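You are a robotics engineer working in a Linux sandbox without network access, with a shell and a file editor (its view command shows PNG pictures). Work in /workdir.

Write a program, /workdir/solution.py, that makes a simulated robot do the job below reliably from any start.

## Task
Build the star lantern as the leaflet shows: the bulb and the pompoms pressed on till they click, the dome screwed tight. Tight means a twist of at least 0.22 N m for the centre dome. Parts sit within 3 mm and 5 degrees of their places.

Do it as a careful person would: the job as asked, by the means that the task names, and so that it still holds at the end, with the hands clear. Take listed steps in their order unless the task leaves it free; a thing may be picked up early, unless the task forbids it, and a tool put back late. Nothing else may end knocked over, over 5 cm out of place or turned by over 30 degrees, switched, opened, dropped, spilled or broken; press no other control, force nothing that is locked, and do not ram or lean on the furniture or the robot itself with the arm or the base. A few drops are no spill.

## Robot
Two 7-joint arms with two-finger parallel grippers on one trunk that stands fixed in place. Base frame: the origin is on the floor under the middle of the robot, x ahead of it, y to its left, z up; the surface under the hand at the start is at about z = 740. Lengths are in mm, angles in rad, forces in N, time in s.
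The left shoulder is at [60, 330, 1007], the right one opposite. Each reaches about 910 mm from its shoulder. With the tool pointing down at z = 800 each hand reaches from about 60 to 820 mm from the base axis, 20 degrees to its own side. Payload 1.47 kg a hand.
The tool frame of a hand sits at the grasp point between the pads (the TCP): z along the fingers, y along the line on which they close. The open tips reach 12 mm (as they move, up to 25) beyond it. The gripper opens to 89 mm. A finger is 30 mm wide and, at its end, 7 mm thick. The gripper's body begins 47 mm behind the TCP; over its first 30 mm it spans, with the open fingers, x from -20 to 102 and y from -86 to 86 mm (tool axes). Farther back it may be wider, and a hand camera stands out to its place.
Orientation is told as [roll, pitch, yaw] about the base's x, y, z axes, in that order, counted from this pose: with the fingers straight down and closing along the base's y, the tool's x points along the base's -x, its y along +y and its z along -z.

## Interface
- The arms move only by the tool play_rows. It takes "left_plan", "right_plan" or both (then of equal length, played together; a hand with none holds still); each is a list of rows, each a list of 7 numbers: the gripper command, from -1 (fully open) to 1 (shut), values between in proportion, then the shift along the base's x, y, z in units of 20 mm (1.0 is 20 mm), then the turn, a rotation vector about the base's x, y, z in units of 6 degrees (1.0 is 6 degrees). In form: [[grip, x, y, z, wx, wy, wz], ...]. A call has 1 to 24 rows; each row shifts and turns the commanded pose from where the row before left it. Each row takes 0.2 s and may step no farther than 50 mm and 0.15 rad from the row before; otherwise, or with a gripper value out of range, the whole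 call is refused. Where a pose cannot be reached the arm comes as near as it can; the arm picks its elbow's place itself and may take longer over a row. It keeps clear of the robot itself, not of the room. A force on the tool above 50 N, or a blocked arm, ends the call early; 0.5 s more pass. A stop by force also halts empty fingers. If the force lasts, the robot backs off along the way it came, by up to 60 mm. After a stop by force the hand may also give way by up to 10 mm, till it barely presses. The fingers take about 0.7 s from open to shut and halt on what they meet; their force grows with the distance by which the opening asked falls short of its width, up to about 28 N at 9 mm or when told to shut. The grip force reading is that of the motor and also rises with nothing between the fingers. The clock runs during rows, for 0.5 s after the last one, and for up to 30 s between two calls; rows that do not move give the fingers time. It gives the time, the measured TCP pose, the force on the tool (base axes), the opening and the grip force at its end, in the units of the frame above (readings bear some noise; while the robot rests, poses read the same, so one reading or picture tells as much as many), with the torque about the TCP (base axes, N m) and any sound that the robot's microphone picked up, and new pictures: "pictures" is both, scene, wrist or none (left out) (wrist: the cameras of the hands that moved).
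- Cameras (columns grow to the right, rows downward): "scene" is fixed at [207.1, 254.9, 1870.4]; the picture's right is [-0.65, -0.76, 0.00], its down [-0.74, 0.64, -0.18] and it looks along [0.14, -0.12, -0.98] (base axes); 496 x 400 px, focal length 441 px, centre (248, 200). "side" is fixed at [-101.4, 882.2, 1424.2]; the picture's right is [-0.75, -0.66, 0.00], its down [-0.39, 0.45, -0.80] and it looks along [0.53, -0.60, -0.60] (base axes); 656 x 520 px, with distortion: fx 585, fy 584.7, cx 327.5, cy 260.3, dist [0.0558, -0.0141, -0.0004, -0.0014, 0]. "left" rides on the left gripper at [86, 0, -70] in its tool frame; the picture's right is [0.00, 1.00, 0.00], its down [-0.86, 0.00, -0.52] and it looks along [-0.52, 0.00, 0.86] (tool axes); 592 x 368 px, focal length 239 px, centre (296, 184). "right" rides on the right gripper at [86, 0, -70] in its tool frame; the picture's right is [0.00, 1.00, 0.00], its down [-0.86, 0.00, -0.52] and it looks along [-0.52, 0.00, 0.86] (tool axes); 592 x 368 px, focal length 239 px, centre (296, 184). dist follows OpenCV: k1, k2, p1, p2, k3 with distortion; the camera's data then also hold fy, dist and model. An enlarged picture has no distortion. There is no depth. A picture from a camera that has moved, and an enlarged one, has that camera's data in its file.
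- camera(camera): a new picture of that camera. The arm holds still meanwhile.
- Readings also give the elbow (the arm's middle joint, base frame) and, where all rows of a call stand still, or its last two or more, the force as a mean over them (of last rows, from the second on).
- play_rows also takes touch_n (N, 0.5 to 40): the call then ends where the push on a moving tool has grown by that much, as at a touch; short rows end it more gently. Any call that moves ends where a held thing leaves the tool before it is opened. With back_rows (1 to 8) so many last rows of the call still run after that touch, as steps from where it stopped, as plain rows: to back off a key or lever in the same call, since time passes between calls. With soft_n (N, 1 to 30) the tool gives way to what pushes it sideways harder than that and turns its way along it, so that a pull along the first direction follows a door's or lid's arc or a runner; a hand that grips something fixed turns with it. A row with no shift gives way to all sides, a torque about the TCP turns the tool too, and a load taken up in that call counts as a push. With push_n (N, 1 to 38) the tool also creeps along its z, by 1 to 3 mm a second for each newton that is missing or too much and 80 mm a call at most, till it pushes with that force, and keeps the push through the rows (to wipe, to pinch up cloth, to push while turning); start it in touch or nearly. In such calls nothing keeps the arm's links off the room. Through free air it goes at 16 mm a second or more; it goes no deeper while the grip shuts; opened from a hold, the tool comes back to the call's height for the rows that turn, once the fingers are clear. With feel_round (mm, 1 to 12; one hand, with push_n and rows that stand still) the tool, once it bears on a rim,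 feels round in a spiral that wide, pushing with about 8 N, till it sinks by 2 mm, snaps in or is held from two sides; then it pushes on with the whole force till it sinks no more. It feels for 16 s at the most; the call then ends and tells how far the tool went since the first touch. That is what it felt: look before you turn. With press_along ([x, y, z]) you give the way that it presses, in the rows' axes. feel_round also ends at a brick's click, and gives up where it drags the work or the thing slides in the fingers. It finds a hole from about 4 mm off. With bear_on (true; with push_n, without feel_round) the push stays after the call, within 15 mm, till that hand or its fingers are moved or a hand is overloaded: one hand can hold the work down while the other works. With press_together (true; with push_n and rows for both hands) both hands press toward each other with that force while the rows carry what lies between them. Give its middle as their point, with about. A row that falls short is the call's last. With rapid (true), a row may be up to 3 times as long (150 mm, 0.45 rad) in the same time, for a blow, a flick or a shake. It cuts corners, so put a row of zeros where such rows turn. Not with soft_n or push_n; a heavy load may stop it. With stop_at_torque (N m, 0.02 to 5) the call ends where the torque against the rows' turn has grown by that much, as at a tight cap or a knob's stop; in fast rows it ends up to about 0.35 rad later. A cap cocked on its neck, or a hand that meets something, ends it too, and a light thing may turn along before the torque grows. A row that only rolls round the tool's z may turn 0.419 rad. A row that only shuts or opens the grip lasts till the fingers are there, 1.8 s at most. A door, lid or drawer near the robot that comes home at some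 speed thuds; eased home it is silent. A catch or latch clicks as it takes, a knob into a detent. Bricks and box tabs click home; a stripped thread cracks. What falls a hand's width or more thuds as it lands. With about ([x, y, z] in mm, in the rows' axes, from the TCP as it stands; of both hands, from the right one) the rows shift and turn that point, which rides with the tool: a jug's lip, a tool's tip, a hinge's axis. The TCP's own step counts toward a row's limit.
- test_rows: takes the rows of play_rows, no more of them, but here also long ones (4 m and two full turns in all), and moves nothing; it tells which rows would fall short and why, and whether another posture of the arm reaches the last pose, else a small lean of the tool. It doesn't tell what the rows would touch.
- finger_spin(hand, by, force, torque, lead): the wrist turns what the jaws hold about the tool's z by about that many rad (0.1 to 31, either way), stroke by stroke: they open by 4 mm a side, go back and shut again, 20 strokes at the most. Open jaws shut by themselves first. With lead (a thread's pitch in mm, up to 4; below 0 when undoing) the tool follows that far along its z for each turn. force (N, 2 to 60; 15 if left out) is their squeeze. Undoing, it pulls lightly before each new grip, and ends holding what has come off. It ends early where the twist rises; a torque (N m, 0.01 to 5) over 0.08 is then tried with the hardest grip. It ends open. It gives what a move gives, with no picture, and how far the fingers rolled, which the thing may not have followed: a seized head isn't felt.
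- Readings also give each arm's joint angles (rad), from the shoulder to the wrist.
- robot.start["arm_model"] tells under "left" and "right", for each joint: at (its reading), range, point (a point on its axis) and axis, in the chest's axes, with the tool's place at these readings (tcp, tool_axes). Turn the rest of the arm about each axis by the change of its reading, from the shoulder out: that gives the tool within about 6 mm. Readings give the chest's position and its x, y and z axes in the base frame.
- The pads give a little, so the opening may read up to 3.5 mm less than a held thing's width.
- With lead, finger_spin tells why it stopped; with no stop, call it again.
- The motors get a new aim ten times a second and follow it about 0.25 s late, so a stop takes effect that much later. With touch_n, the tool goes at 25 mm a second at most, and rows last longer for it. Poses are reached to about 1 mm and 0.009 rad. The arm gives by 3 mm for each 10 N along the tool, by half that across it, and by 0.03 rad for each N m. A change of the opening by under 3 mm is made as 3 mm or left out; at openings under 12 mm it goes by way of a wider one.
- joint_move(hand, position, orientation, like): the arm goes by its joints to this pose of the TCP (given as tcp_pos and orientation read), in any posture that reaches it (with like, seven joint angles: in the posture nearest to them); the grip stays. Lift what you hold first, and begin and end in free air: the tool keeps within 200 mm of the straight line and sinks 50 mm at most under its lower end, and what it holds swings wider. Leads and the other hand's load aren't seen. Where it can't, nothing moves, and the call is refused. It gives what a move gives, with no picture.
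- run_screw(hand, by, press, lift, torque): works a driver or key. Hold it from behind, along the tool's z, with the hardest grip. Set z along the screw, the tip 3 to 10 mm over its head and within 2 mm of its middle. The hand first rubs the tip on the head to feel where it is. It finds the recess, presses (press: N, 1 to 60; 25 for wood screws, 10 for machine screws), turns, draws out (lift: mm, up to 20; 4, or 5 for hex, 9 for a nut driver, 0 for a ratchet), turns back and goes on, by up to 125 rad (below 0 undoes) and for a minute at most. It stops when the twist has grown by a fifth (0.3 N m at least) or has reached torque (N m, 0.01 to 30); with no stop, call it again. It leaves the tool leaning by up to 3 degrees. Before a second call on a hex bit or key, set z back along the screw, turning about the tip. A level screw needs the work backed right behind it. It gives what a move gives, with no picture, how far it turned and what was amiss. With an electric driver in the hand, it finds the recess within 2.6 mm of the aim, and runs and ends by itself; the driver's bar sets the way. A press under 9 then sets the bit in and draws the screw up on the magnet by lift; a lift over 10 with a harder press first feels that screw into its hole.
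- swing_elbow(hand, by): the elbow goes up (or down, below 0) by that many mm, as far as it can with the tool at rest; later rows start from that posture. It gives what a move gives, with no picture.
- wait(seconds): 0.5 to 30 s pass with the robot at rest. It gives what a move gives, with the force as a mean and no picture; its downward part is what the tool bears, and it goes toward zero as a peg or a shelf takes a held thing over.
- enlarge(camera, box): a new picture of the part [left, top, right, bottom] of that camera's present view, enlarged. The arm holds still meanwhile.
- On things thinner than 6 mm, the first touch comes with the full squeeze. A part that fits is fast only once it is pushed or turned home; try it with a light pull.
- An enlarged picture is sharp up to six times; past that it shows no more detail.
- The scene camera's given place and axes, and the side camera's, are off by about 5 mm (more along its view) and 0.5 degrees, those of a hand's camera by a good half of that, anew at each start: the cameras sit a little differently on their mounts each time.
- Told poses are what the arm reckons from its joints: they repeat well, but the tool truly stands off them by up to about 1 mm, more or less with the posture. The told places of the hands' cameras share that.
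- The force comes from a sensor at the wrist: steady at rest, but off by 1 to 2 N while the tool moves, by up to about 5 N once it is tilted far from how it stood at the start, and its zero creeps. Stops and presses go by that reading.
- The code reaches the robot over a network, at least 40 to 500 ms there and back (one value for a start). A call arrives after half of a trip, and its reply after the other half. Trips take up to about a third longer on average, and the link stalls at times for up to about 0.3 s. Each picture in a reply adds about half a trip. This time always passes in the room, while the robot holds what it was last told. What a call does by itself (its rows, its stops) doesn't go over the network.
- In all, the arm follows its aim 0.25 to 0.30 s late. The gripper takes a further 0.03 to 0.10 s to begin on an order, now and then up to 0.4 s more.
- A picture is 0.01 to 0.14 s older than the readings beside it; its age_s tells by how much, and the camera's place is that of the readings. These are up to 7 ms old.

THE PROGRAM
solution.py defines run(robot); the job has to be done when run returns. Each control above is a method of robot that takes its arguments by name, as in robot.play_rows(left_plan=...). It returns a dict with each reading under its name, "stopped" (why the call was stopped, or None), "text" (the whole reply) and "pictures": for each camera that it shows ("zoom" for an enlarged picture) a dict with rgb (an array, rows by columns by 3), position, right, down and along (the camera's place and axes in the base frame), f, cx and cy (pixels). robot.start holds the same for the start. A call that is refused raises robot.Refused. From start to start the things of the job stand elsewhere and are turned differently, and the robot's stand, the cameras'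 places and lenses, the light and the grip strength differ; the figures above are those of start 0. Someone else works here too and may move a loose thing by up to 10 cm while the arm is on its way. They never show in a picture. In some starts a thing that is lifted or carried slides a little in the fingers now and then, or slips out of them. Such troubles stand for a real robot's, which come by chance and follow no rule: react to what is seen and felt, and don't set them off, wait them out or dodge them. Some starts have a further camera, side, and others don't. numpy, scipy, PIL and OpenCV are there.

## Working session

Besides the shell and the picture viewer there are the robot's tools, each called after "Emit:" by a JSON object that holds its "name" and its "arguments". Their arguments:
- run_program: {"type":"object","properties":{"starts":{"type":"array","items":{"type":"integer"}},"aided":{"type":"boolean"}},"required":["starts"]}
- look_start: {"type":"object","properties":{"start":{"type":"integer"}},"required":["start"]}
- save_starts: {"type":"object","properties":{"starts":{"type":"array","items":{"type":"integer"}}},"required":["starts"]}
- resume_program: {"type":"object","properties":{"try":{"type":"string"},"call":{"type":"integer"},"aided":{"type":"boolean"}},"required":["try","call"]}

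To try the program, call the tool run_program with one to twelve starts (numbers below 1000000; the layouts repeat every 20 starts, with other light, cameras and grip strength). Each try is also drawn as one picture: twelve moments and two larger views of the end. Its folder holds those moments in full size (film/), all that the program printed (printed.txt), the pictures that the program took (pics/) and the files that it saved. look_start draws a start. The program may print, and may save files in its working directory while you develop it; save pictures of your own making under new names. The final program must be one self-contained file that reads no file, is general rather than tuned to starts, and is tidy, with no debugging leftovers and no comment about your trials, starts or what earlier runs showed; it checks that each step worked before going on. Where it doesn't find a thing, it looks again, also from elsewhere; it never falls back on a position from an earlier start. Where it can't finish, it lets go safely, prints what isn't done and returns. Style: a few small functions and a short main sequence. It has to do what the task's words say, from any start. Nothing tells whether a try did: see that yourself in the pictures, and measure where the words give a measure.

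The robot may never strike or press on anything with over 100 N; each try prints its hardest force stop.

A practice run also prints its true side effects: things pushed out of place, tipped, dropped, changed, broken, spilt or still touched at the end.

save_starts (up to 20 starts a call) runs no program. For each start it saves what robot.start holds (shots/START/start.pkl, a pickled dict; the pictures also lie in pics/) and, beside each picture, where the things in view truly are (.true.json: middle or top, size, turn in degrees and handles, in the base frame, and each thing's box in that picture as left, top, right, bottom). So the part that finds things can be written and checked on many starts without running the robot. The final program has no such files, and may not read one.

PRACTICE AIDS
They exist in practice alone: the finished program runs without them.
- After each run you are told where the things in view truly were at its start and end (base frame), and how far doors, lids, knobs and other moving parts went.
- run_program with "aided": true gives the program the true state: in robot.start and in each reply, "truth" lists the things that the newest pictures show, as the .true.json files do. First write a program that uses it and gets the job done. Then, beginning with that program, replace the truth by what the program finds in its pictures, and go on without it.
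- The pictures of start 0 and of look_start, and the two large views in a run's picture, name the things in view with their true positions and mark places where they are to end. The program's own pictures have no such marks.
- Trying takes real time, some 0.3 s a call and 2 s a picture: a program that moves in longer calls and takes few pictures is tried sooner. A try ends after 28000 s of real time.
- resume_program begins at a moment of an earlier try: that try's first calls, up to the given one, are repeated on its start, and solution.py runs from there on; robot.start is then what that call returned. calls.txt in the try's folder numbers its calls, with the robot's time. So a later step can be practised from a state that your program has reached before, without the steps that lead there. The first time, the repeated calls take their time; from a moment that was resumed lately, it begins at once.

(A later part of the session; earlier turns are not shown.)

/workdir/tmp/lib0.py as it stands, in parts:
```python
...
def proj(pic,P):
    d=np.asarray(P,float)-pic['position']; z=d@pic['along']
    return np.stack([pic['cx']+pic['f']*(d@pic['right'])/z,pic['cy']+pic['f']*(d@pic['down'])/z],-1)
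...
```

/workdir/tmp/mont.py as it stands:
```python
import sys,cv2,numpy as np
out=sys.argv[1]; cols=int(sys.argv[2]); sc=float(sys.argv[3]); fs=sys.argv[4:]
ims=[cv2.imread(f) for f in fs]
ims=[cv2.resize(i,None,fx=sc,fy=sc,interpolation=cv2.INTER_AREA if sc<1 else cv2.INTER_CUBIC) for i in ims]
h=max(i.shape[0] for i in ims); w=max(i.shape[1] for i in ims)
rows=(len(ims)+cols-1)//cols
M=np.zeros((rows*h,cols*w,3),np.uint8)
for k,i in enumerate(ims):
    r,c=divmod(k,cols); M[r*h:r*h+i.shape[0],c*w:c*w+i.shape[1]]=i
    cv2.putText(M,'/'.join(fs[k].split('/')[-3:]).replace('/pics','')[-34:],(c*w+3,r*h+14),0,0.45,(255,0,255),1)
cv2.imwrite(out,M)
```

Emit:
{"name": "run_program", "arguments": {"starts": [0], "aided": true}}

```text
start 0: the program ran to its end; ended at 42 s after 39 calls; force stops 0; side effects: none; picture: runs/004_start0/film.png
truly, at the start (base frame, mm): lantern frame middle [500.0, 225.0, 768.0], turned -89.0 degrees; star point middle [359.0, 618.0, 757.0], turned -9.0 degrees; ring arc middle [362.0, -42.0, 752.0], turned -5.0 degrees; star point middle [357.0, 531.0, 757.0], turned -5.0 degrees; ring arc middle [418.0, -46.0, 752.0], turned -5.0 degrees; star point middle [356.0, 444.0, 757.0], turned -1.0 degrees; ring arc middle [474.0, -50.0, 752.0], turned -5.0 degrees; star point middle [459.0, 620.0, 757.0], turned 3.0 degrees; ring arc middle [529.0, -55.0, 752.0], turned -5.0 degrees; star point middle [457.0, 533.0, 757.0], turned 7.0 degrees; ring arc middle [585.0, -59.0, 752.0], turned -5.0 degrees; halo disc middle [558.0, 584.0, 751.0], turned -91.0 degrees; pompom middle [349.0, -169.0, 756.0], turned -95.0 degrees; pompom middle [407.0, -174.0, 756.0], turned -95.0 degrees; pompom middle [465.0, -178.0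, 756.0], turned -95.0 degrees; pompom middle [522.0, -183.0, 756.0], turned -95.0 degrees
truly, at the end (base frame, mm): lantern frame middle [500.0, 225.0, 768.0], turned -89.0 degrees; star point middle [359.0, 618.0, 757.0], turned -9.0 degrees; ring arc middle [362.0, -42.0, 752.0], turned -5.0 degrees; star point middle [357.0, 531.0, 757.0], turned -5.0 degrees; ring arc middle [418.0, -46.0, 752.0], turned -5.0 degrees; star point middle [356.0, 444.0, 757.0], turned -1.0 degrees; ring arc middle [474.0, -50.0, 752.0], turned -5.0 degrees; star point middle [459.0, 620.0, 757.0], turned 3.0 degrees; ring arc middle [529.0, -55.0, 752.0], turned -5.0 degrees; star point middle [457.0, 533.0, 757.0], turned 7.0 degrees; ring arc middle [585.0, -59.0, 752.0], turned -5.0 degrees; halo disc middle [558.0, 584.0, 751.0], turned -91.0 degrees; pompom middle [349.0, -169.0, 756.0], turned -95.0 degrees; pompom middle [407.0, -174.0, 756.0], turned -95.0 degrees; pompom middle [465.0, -178.0, 756.0], turned -95.0 degrees; pompom middle [522.0, -183.0, 756.0], turned -95.0 degrees
f10_90 [524.84663747 231.49705633 915.60752068] None [525.3 231.2 915.8] [0.445, 0.536, -0.415, 1.496, 0.312, 1.695, -2.991] []
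f10_60 [438.36433893 216.24789375 912.12784808] None [439.1 215.9 911.9] [0.674, -0.178, -0.375, 2.384, -0.07, 0.939, -2.625] []
f90_90 [488.         262.41505624 915.60752068] None [488.6 262.5 915.2] [0.475, -0.019, -0.56, 2.272, 0.632, 1.035, -2.025] []
f90_60 [488.         174.59862885 912.12784808] None [488.3 173.9 912. ] [0.644, 0.016, -0.302, 2.19, 0.024, 0.93, -1.244] []
f180_90 [450.58494376 225.         915.60752068] None [450.6 224.4 915.4] [0.11, -0.415, 0.164, 2.819, -0.368, 0.22, 0.62] []
f180_60 [538.40137115 225.         912.12784808] None [539.8 224.6 911.6] [0.248, 0.115, -0.031, 2.075, 0.002, 0.93, 0.216] []
f270_90 [488.         187.58494376 915.60752068] None [488.4 187.5 915.6] [0.515, 0.201, 0.033, 1.974, -0.485, 1.306, 2.328] []
f270_60 [488.         275.40137115 912.12784808] None [488.8 275.9 911.6] [0.276, -0.058, -0.14, 2.272, -0.037, 0.925, 1.726] []
pad_a [386.42514651 296.52793519 831.725996  ] None [386.1 296.5 831.4] [0.243, -0.237, -0.136, 2.728, -0.091, 0.649, 1.749] []
pad_b [386.82960359 296.12347811 831.725996  ] None [387.3 296.6 831.5] [0.487, -0.265, -0.408, 2.742, -0.18, 0.628, 0.23] []
pad_c [355.77786179 317.58293789 851.80901801] None [355.7 317.9 851.6] [0.372, -0.791, -0.857, 3.15, -0.421, 0.279, -0.625] []
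pad_d [328.39872677 195.61877095 866.40605484] None [328.5 195.  865.5] [0.929, -0.328, -0.154, 2.71, -0.646, 1.004, -0.89] []
pad_e [273.46501209  83.68856502 876.40624421] None [273.5  83.6 875.5] [1.159, -0.309, -0.019, 2.679, -0.644, 0.932, -1.045] []
bulb_a [314.67061645 404.38383491 880.20624421] None [306.3 323.  879.5] [1.278, -2.025, -0.965, 3.164, -1.51, 2.012, -1.696] ['left hand out of reach, approached as far as the arm can: row 7 (row 7: joint 2, 4 at its end (1 is at the shoulder); short by 41.0 mm and 0.017 rad)']
bulb_b [475.15755829 462.79630473 875.6085902 ] None [475.1 463.7 876. ] [1.866, -1.442, -1.417, 1.616, -1.033, 2.119, -2.292] []
pom_a [ 355.94600313 -138.30759121  866.20605484] None [ 355.2 -139.2  865.5] [1.161, -0.365, -0.41, 2.763, -0.979, 0.73, -1.276] []
```

```bash
cd /workdir; F=runs/004_start0; python3 tmp/mont.py tmp/m2.png 3 1 $F/{pad_a_z0,pad_c_z0,pad_d_z0,pad_e_z0,pad_e_z1,pad_e_z2,bulb_a_z0,bulb_a_z1,bulb_a_z2,bulb_a_z3,pom_a_z0,pom_a_z1}.png
```

```text
(no output)
```

View /workdir/tmp/m2.png

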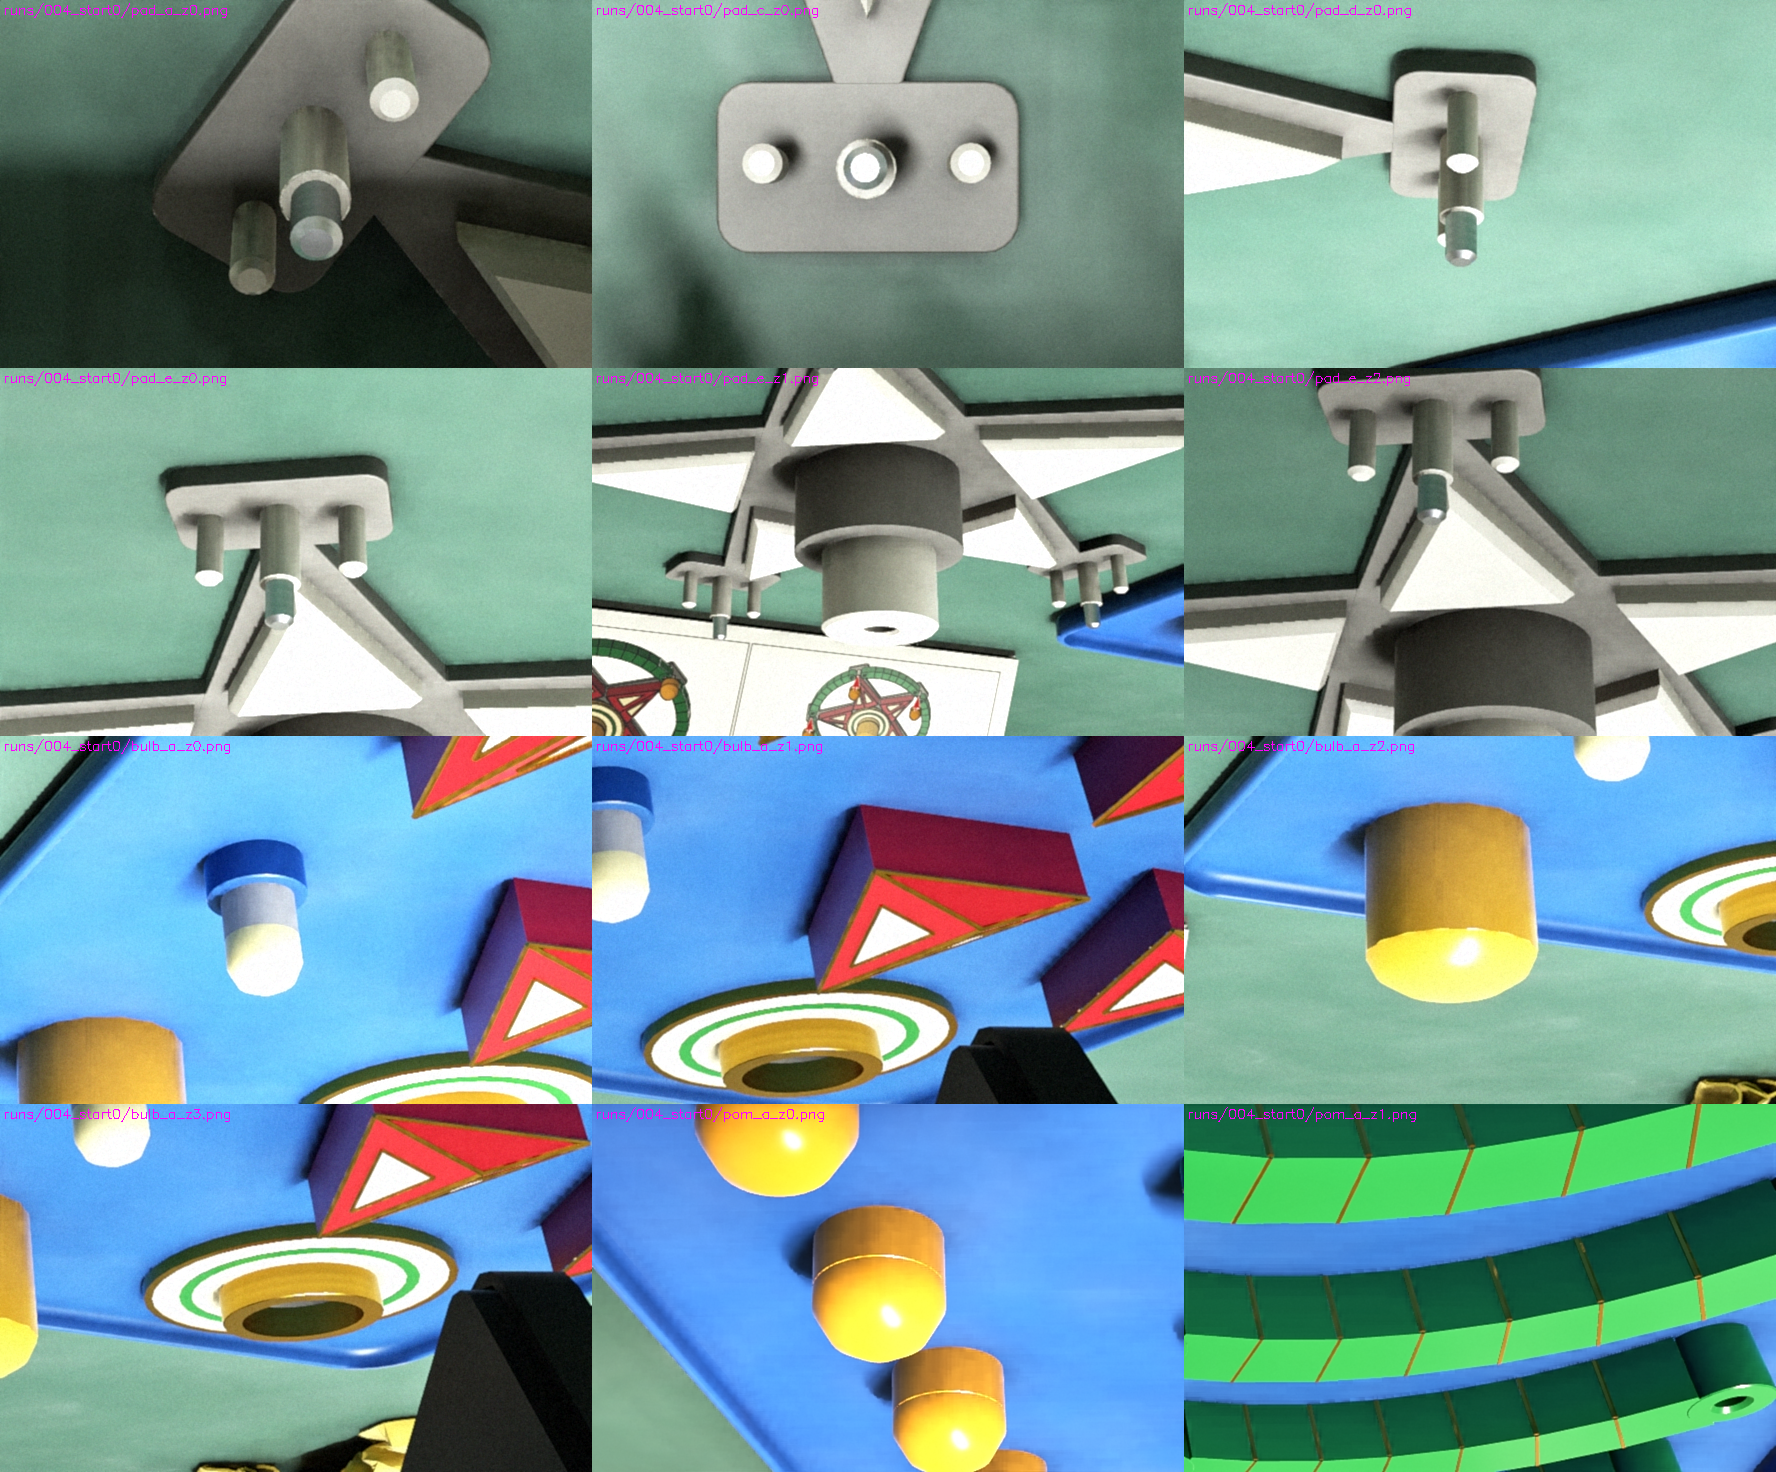

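```bash
cd /workdir; mkdir -p dev; cat > dev/geo.py <<'E'
import numpy as np, cv2, pickle
from scipy.spatial import ConvexHull
from scipy.spatial.transform import Rotation as Rot
def unit(v): return v/np.maximum(np.linalg.norm(v,axis=-1,keepdims=True),1e-9)
def pose(x=0,y=0,z=0,yaw=0,rv=None):
    T=np.eye(4); T[:3,:3]=Rot.from_rotvec([0,0,yaw] if rv is None else rv).as_matrix(); T[:3,3]=x,y,z; return T
def at(T,P): return np.asarray(P,float)@T[:3,:3].T+T[:3,3]
def circle(r,z,c=(0,0),n=24):
    a=np.arange(n)*2*np.pi/n
    return np.c_[c[0]+r*np.cos(a),c[1]+r*np.sin(a),np.full(n,z)]
def flat(xy,z): return np.c_[xy,np.full(len(xy),z)]
def loft(rings,solid=True,spacing=2.0,foot=False,sharp=0.85):
    """edge samples: P,T,n1,n2,sharp,len"""
    V=np.array(rings,float); W=np.roll(V,-1,1)
    F=unit(np.cross(W[1:]-V[:-1],V[1:]-W[:-1]))
    up=np.tile([0,0,1.],(1,V.shape[1],1))
    A=np.r_[V.reshape(-1,3),V[:-1].reshape(-1,3)]; B=np.r_[W.reshape(-1,3),V[1:].reshape(-1,3)]
    N1=np.r_[np.r_[-up,F].reshape(-1,3),F.reshape(-1,3)]; N2=np.r_[np.r_[F,up].reshape(-1,3),np.roll(F,1,1).reshape(-1,3)]
    L=np.linalg.norm(B-A,axis=1); n=np.ceil(L/spacing-0.013).astype(int)
    if not foot: n[:V.shape[1]]=0
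    i=np.repeat(np.arange(len(A)),n); t=(np.arange(len(i))-np.repeat(np.cumsum(n)-n,n)+.5)/n[i]
    E=np.c_[A[i]+t[:,None]*(B-A)[i],unit(B-A)[i],N1[i],N2[i],(N1*N2).sum(1)[i]<sharp,L[i]/n[i]]
    return E,([V.reshape(-1,3)] if solid else [])
def lathe(prof,c=(0,0),n=24,**kw): return loft([circle(r,z,c,n) for r,z in prof],**kw)
def line(ring): return loft([ring-[0,0,.01],ring],False)
def moved(part,T):
    E,S=part; E=E.copy(); E[:,:3]=at(T,E[:,:3])
    for k in (3,6,9): E[:,k:k+3]=E[:,k:k+3]@T[:3,:3].T
    return E,[at(T,s) for s in S]
def join(parts): return np.vstack([p[0] for p in parts]),[s for p in parts for s in p[1]]
def planes(s):
    e=ConvexHull(s).equations; _,i=np.unique(np.round(e,3),axis=0,return_index=True); return e[i]
def visible(E,solids,eye):
    v=eye-E[:,:3]; a=(v*E[:,6:9]).sum(1); b=(v*E[:,9:12]).sum(1)
    idx=np.flatnonzero((a*b<0)|((E[:,12]>0)&(a>0)&(b>0)))
    P=E[idx,:3]; D=unit(eye-P); ok=np.ones(len(P),bool)
    for s in solids:
        pl=planes(s); d=P@pl[:,:3].T+pl[:,3]+0.25; k=D@pl[:,:3].T
        t=-d/np.where(abs(k)<1e-9,1e-9,k)
        ok&=~(np.where(k<0,t,0).max(1).clip(0)<np.where(k>=0,t,1e9).min(1))
    return idx[ok]
def campose(pic):
    T=np.eye(4); R=np.c_[pic['right'],pic['down'],pic['along']]; T[:3,:3]=Rot.from_matrix(R).as_matrix(); T[:3,3]=pic['position']; return T
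def project(pic,C,P):
    q=(P-C[:3,3])@C[:3,:3]; return q[:,:2]/q[:,2:]*pic['f']+[pic['cx']-.5,pic['cy']-.5]
def prep(pic):
    if 'img' not in pic: pic['img']=cv2.GaussianBlur(np.sqrt(pic['rgb'].astype(np.float32)+8),(0,0),0.8)
    return pic['img']
def profiles(pic,uv,nrm,offs):
    img=prep(pic); tan=nrm[:,::-1]*[1,-1]; acc=0
    for s in (-1.5,0,1.5):
        g=(uv+s*tan)[:,None]+offs[None,:,None]*nrm[:,None]
        acc=acc+cv2.remap(img,g.astype(np.float32),None,cv2.INTER_LINEAR,borderMode=cv2.BORDER_REPLICATE)/3
    return np.linalg.norm(np.gradient(acc,offs,axis=1),axis=2)
def match(pic,C,E,rng_mm):
    uv=project(pic,C,E[:,:3]); t=project(pic,C,E[:,:3]+.1*E[:,3:6])-uv; nrm=unit(t)[:,::-1]*[1,-1]
    H,W=pic['rgb'].shape[:2]; sc=pic['f']/np.median((E[:,:3]-C[:3,3])@C[:3,2])
    r=max(2.5,rng_mm*sc); offs=np.arange(-np.ceil(r*2),np.ceil(r*2)+1)/2
    G=profiles(pic,uv,nrm,offs)
    pk=np.zeros_like(G,bool); pk[:,1:-1]=(G[:,1:-1]>=G[:,:-2])&(G[:,1:-1]>G[:,2:])
    S=np.where(pk,G/(G+.4)*np.exp(-.5*(offs/r*1.5)**2),0); j=S.argmax(1).clip(1,len(offs)-2); i=np.arange(len(E))
    a,b,c=G[i,j-1],G[i,j],G[i,j+1]; d=offs[j]+.25*(a-c)/np.minimum(a-2*b+c,-1e-6)
    w=np.where((S.max(1)>0)&(b>.12),b*b/(b*b+.3**2),0)*(uv[:,0]>3)&0 if False else np.where((S.max(1)>0)&(b>.12),b*b/(b*b+.3**2),0)
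    w=w*((uv[:,0]>3)&(uv[:,0]<W-4)&(uv[:,1]>3)&(uv[:,1]<H-4))*E[:,13]*np.linalg.norm(t,axis=1)*10/sc/2
    return uv+np.where(w>0,d,0)[:,None]*nrm,nrm,w,sc
def overlay(pic,C,E,k=2,col=(255,0,255)):
    im=cv2.resize(pic['rgb'][:,:,::-1],None,fx=k,fy=k,interpolation=cv2.INTER_CUBIC)
    for u,v in (project(pic,C,E[:,:3])+.5)*k-.5:
        if abs(u)<5000 and abs(v)<5000: cv2.circle(im,(int(round(u*16)),int(round(v*16))),18,col,-1,cv2.LINE_AA,4)
    return im
def load(n): return pickle.load(open(n+'.pkl','rb'))
E
cat > dev/tri.py <<'E'
from geo import *
def ray(pic,uv,C=None):
    C=campose(pic) if C is None else C
    return C[:3,3],C[:3,:3]@np.array([(uv[0]-pic['cx']+.5)/pic['f'],(uv[1]-pic['cy']+.5)/pic['f'],1])
def onz(pic,uv,z,C=None):
    o,d=ray(pic,uv,C); return o+d*(z-o[2])/d[2]
def tri(obs):
    A=0;b=0
    for pic,uv,*C in obs:
        o,d=ray(pic,uv,*C); d=unit(d); M=np.eye(3)-np.outer(d,d); A=A+M; b=b+M@o
    return np.linalg.solve(A,b)
E
cd dev; python3 - <<'E'
from tri import *
np.set_printoptions(precision=1,suppress=True)
D='../runs/004_start0/'
a,c,d=[load(D+f'pad_{k}_z0') for k in 'acd']
print('stud top',tri([(a,(316,240)),(c,(865-592,167)),(d,(1461-1184,259))]))
print('post top',tri([(a,(315,200)),(c,(865-592,167)),(d,(1461-1184,216))]))
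print('pin top',tri([(a,(394,103)),(c,(970-592,162))]),tri([(a,(394,103)),(c,(762-592,163))]),tri([(a,(252,279)),(c,(762-592,163))]),tri([(a,(252,279)),(c,(970-592,162))]))
p=load('../runs/003_start0/frame_top_z200')
print(onz(p,(294,173),796))
for uv in [(293,113),(237,153),(258,224),(335,224),(351,151)]: print(onz(p,uv,745))
for uv in [(270,230),(324,230),(298,291)]: print(onz(p,uv,753))
E
cd ..; F=runs/004_start0; python3 tmp/mont.py tmp/m2.png 2 1.5 $F/{f10_90_z0,f180_60_z0}.png
```

```text
stud top [389.6 297.  770.4]
post top [389.7 297.  761.6]
pin top [391.2 285.1 717.9] [398.2 308.8 760. ] [389.4 307.5 795.2] [381.7 285.2 760.4]
[492.7 223.9 796. ]
[439.7 223.  745. ]
[473.9 174.6 745. ]
[535.2 192.4 745. ]
[535.5 258.9 745. ]
[472.6 272.9 745. ]
[539.4 203.3 753. ]
[539.6 248.7 753. ]
[590.8 226.7 753. ]
```

View /workdir/tmp/m2.png

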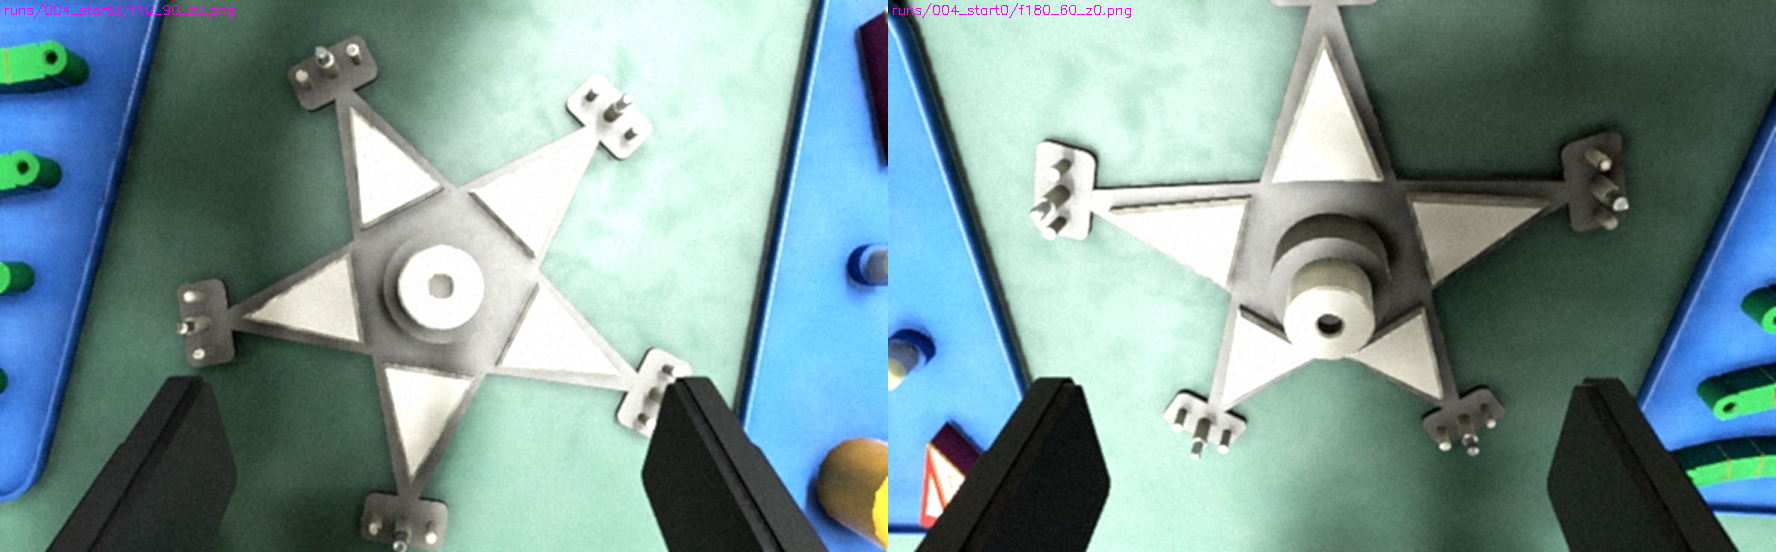

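```bash
cd /workdir/dev; cat > ba.py <<'E'
from tri import *
import glob,os,json
np.set_printoptions(precision=2,suppress=True,linewidth=160)
def dpose(v): return pose(*v[:3],rv=np.array(v[3:6])/100)
def coarse(pic,C,E,rng=6,step=.5):
    uv=project(pic,C,E[:,:3]); t=project(pic,C,E[:,:3]+.1*E[:,3:6])-uv; nrm=unit(t)[:,::-1]*[1,-1]
    H,W=pic['rgb'].shape[:2]; ok=(uv[:,0]>3)&(uv[:,0]<W-4)&(uv[:,1]>3)&(uv[:,1]<H-4); uv,nrm,E=uv[ok],nrm[ok],E[ok]
    J=np.stack([((project(pic,C,E[:,:3]+C[:3,k])-uv)*nrm).sum(1) for k in (0,1)],1)
    r=int(abs(J).sum(1).max()*rng)+2; offs=np.arange(-r,r+1.); G=profiles(pic,uv,nrm,offs); G=G/(G+.5)
    g=np.arange(-rng,rng+.01,step); D=np.stack(np.meshgrid(g,g),-1).reshape(-1,2)
    S=G[np.arange(len(E)),np.rint(D@J.T).astype(int)+r]@E[:,13]
    return -D[S.argmax()]
def bundle(build,p0,pics,X0,fix=None,free_cam=True,sched=(1.5,1,1,.7,.7,.5,.5),fixed=(),view_sd=.5,freeX=(0,1,5),do_coarse=True,psd=3,extra=lambda:[]):
    names=[k for k in p0 if k not in fixed]; n=len(names); nv=len(pics)
    x=np.r_[[p0[k] for k in names],np.zeros(6),np.zeros(6) if fix is None else fix,np.zeros(6*nv)]; x0=x.copy()
    sd=np.r_[np.full(n,psd),[30 if i in freeX else 1e-4 for i in range(6)],[3,3,3,.5,.5,.5] if free_cam else [1e-4]*6,np.tile([view_sd]*3+[view_sd/5]*3,nv)]
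    def model(x):
        p=dict(p0); p.update(zip(names,x[:n])); return moved(build(p),X0@dpose(x[n:n+6]))
    def cam(x,i): return campose(pics[i])@dpose(x[n+6:n+12])@dpose(x[n+12+6*i:n+18+6*i])
    E,S=model(x)
    vis=[visible(E,S,cam(x,i)[:3,3]) for i in range(nv)]
    if do_coarse:
        for i in range(nv): x[n+12+6*i:n+14+6*i]=coarse(pics[i],cam(x,i),E[vis[i]])
    for it,r in enumerate(sched):
        E,S=model(x); vis=[visible(E,S,cam(x,i)[:3,3]) for i in range(nv)]
        M=[match(pics[i],cam(x,i),E[vis[i]],r) for i in range(nv)]
        def res(x,E): return np.concatenate([((project(pics[i],cam(x,i),E[vis[i],:3])-M[i][0])*M[i][1]).sum(1)/M[i][3] for i in range(nv)])
        r0=res(x,E); J=np.zeros((len(r0),len(x)))
        for k in range(len(x)):
            for h in (1e-4,-1e-4):
                y=x.copy(); y[k]+=h; E2=model(y)[0] if k<n+6 else E
                if len(E2)==len(E): J[:,k]=(res(y,E2)-r0)/h; break
        w0=np.concatenate([m[2] for m in M]); dx=np.zeros(len(x))
        for _ in range(6):
            e=r0+J@dx; w=w0/(1+(e/(r*.4))**2)/.3**2
            Hs=(J*w[:,None]).T@J+np.diag(1/sd**2); dx=-np.linalg.solve(Hs,J.T@(w*r0)+(x-x0)/sd**2)
        x=x+dx
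    print('med res',np.median(abs(e[w0>.3])))
    print({k:round(float(v),2) for k,v in zip(names,x[:n])}); X=X0@dpose(x[n:n+6]); print('pose',X[:3,3],np.degrees(Rot.from_matrix(X[:3,:3]).as_rotvec())); print('cam',x[n+6:n+12]); print(x[n+12:].reshape(-1,6))
    E,S=model(x)
    return [overlay(pics[i],cam(x,i),E[visible(E,S,cam(x,i)[:3,3])]) for i in range(nv)],x[n+6:n+12]
def sheet(ims,name='../tmp/m.png',cols=2,sc=.75):
    ims=[cv2.resize(i,None,fx=sc,fy=sc,interpolation=cv2.INTER_AREA) for i in ims]
    while len(ims)%cols: ims.append(ims[0]*0)
    cv2.imwrite(name,np.vstack([np.hstack(ims[i:i+cols]) for i in range(0,len(ims),cols)]))
def polar(r,a): return [r*np.cos(np.radians(a)),r*np.sin(np.radians(a))]
def inset_tri(x0,x1,hw,d):
    a=np.arctan2(hw,x1-x0); x0+=d; x1-=d/np.sin(a); h=(x1-x0)*np.tan(a)
    return np.array([[x0,h],[x0,-h],[x1,0]])
def frame(p):
    h=p['h']; c=p['pc']
    pad=np.array([np.add(polar(c,a+90*q),[(p['p1']-c) if q in(0,3) else (p['p0']+c),(p['pw']-c)*(1 if q<2 else -1)]) for q in range(4) for a in (0,30,60,90)])
    star=np.array([polar(p['ro'] if k%2==0 else p['ri'],36*k) for k in range(10)])
    b=lambda d,z: flat(inset_tri(p['b0'],p['b1'],p['bw'],d),z)
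    arm=join([loft([flat(pad,0),flat(pad,h)],foot=True),loft([b(0,h),b(0,p['bh']-p['bv']),b(p['bc'],p['bh'])],sharp=.95),
        lathe([(p['mr'],h),(p['mr'],p['mh'])],(p['R'],0),16),lathe([(p['sr'],p['mh']),(p['sr'],p['sh']-p['sc']),(p['sr']-p['sc'],p['sh'])],(p['R'],0),16)]+
        [lathe([(p['pr'],h),(p['pr'],p['ph']-p['sc']),(p['pr']-p['sc'],p['ph'])],(p['px'],s*p['py']),16) for s in(1,-1)])
    return join([loft([flat(star,0),flat(star,h)],False,foot=True),lathe([(p['hr'],h),(p['hr'],p['hh'])],n=32),lathe([(p['nr'],p['hh']),(p['nr'],p['nh']-p['nc']),(p['nr']-p['nc'],p['nh'])],n=32),line(circle(p['so'],p['nh']))]+[moved(arm,pose(yaw=k*2*np.pi/5)) for k in range(5)])
if __name__=='__main__':
    D='../runs/004_start0/'
    ns=[f'f{y}_{e}_z0' for y in (10,90,180,270) for e in (90,60)]+['pad_a_z0','pad_b_z0','pad_c_z0','pad_d_z0','pad_d_z1','pad_e_z0','pad_e_z1','pad_e_z2']
    pics=[load(D+n) for n in ns]+[load('../runs/003_start0/frame_side_z60')]
    p0=dict(h=5,pc=4,p0=112,p1=137,pw=22,ro=124,ri=52,b0=45.5,b1=105,bw=24.5,bh=11,bv=1.5,bc=1.5,mr=4,mh=21,R=124,sr=3,sh=30,sc=1,pr=2.8,ph=20,px=123.2,py=14.3,hr=25,hh=33,nr=17,nh=56,nc=1,so=5)
    ims,fix=bundle(frame,p0,pics,pose(490.5,225,740,np.radians(1)),sched=(2,2,1.5,1.5,1,1,.7,.7,.5,.5),freeX=(0,1,2,5))
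    sheet([ims[i] for i in (1,8,11,14,15,16)])
E
time python3 ba.py
```

```text
med res 0.20807450054436616
{'h': 0.01, 'pc': 4.31, 'p0': 111.47, 'p1': 137.11, 'pw': 22.14, 'ro': 127.92, 'ri': 51.86, 'b0': 44.16, 'b1': 105.53, 'bw': 24.66, 'bh': 8.73, 'bv': 6.64, 'bc': 1.65, 'mr': 3.88, 'mh': 15.93, 'R': 123.17, 'sr': 2.1, 'sh': 23.93, 'sc': -0.06, 'pr': 2.78, 'ph': 13.71, 'px': 125.72, 'py': 14.36, 'hr': 23.06, 'hh': 29.4, 'nr': 18.39, 'nh': 50.99, 'nc': -0.02, 'so': 5.15}
pose [492.21 225.16 744.54] [ 0.   -0.    1.02]
cam [ 1.16  0.96  1.97  0.63 -0.16 -0.01]
[[-0.18 -0.06 -0.06 -0.03  0.12 -0.01]
 [-0.03  0.2   0.52  0.04 -0.01 -0.05]
 [ 0.34  0.16  0.16 -0.   -0.09 -0.14]
 [ 0.06  0.29 -0.5   0.03 -0.01  0.03]
 [-0.3   0.28 -0.13  0.08  0.06  0.04]
 [-0.1   0.04 -0.16 -0.11 -0.01 -0.  ]
 [-0.08 -0.01  0.02 -0.02 -0.02  0.01]
 [-0.26 -0.01  0.17 -0.06  0.03 -0.04]
 [ 0.13  0.29 -0.43 -0.03 -0.01  0.01]
 [ 0.38 -0.1  -0.05  0.01  0.02 -0.  ]
 [-0.32 -0.43 -0.41  0.04 -0.03 -0.01]
 [-0.22 -0.17 -0.09  0.02 -0.03  0.08]
 [ 1.07 -0.09  0.63 -0.09  0.09 -0.05]
 [ 0.19  0.51  1.8   0.21 -0.04  0.04]
 [-0.29 -0.41 -1.18  0.02 -0.03  0.05]
 [-0.31 -0.64 -0.91 -0.03 -0.02  0.05]
 [-0.04  0.18  0.7  -0.07 -0.03 -0.  ]]
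real	0m23.278s
user	0m34.053s
sys	0m0.960s
```

View /workdir/tmp/m.png

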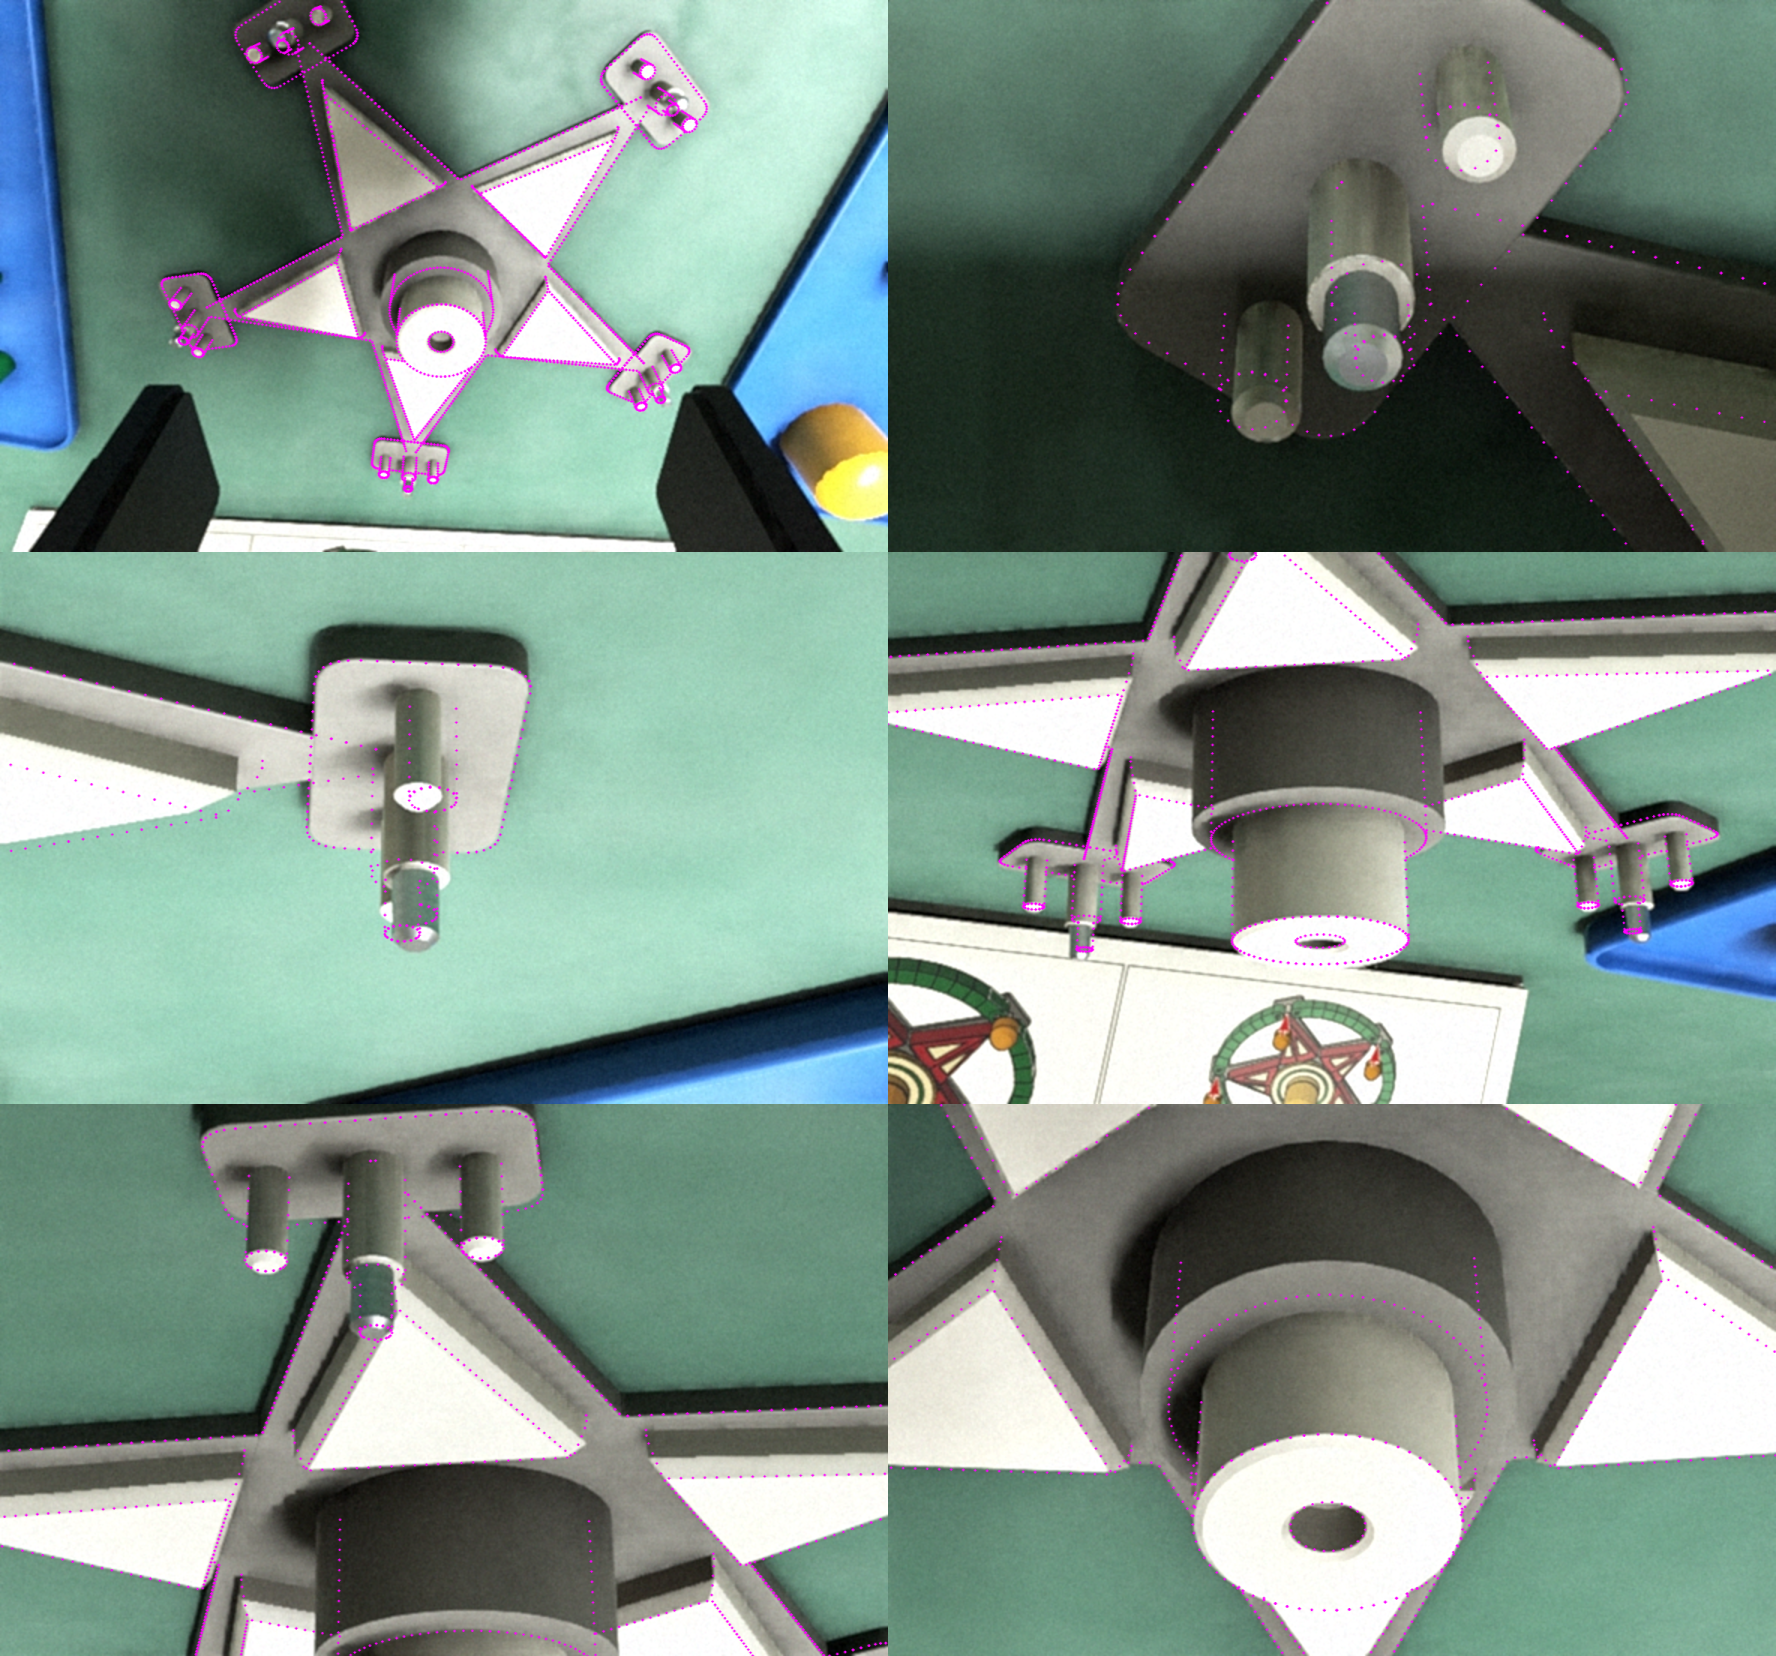

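```bash
cd /workdir/dev; cat > ba1.py <<'E'
from ba import *
D='../runs/004_start0/'
ns=[f'f{y}_{e}_z0' for y in (10,90,180,270) for e in (90,60)]+['pad_a_z0','pad_b_z0','pad_c_z0','pad_d_z0','pad_d_z1','pad_e_z0','pad_e_z1','pad_e_z2']
pics=[load(D+n) for n in ns]+[load('../runs/003_start0/frame_side_z60')]
p0=dict(h=5,pc=4,p0=111.5,p1=137,pw=22.1,ro=126,ri=51.8,b0=44.5,b1=104,bw=24.5,bh=13,bv=3,bc=1.5,mr=4,mh=21,R=124.5,sr=3,sh=30.5,sc=1,pr=2.8,ph=19.5,px=123.8,py=14.3,hr=26,hh=32,nr=18.4,nh=56,nc=1,so=5)
ims,fix=bundle(frame,p0,pics,pose(492.2,225.1,740,np.radians(1)),fix=[1.2,1,2,.63,-.16,0],sched=(1.2,1,1,1,.7,.7,.7,.5,.5,.5),freeX=(0,1,5),psd=.5)
sheet([ims[i] for i in (8,11,14,16)])
E
time python3 ba1.py
```

```text
med res 0.19199362442037055
{'h': 4.49, 'pc': 4.92, 'p0': 110.2, 'p1': 137.21, 'pw': 21.88, 'ro': 126.57, 'ri': 51.33, 'b0': 43.76, 'b1': 103.55, 'bw': 24.18, 'bh': 13.09, 'bv': 3.24, 'bc': 1.5, 'mr': 4.11, 'mh': 20.73, 'R': 125.2, 'sr': 2.86, 'sh': 28.91, 'sc': -0.05, 'pr': 2.76, 'ph': 17.92, 'px': 124.4, 'py': 14.2, 'hr': 27.12, 'hh': 31.48, 'nr': 18.19, 'nh': 54.95, 'nc': -0.02, 'so': 5.09}
pose [492.27 225.19 740.  ] [-0.    0.    1.03]
cam [ 1.09  1.02  4.98  0.64 -0.17 -0.03]
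[[-0.08 -0.23  0.01 -0.11  0.13 -0.02]
 [ 0.1   0.25  0.42  0.04 -0.02 -0.04]
 [ 0.15  0.07  0.16 -0.04 -0.03 -0.12]
 [ 0.01  0.37 -0.28  0.09 -0.02  0.05]
 [-0.22  0.04 -0.06  0.04  0.04  0.05]
 [ 0.    0.11 -0.18 -0.02 -0.04 -0.03]
 [ 0.08 -0.03 -0.02  0.   -0.03  0.01]
 [ 0.04  0.16  0.23  0.04 -0.03 -0.05]
 [ 0.15 -0.19  0.22  0.04  0.01 -0.  ]
 [ 0.17 -0.04  0.07  0.01  0.01 -0.  ]
 [-0.3  -0.02 -0.33 -0.03 -0.01  0.01]
 [ 0.16 -0.07  0.24  0.02  0.01 -0.  ]
 [ 0.11 -0.1   0.12 -0.01  0.04  0.01]
 [-0.08 -0.16 -0.08 -0.02 -0.02  0.06]
 [-0.16  0.08 -0.52  0.04 -0.03  0.04]
 [-0.18 -0.22 -0.26 -0.03 -0.    0.05]
 [ 0.06 -0.02  0.34 -0.06 -0.02 -0.  ]]
real	0m19.864s
user	0m30.293s
sys	0m0.736s
```

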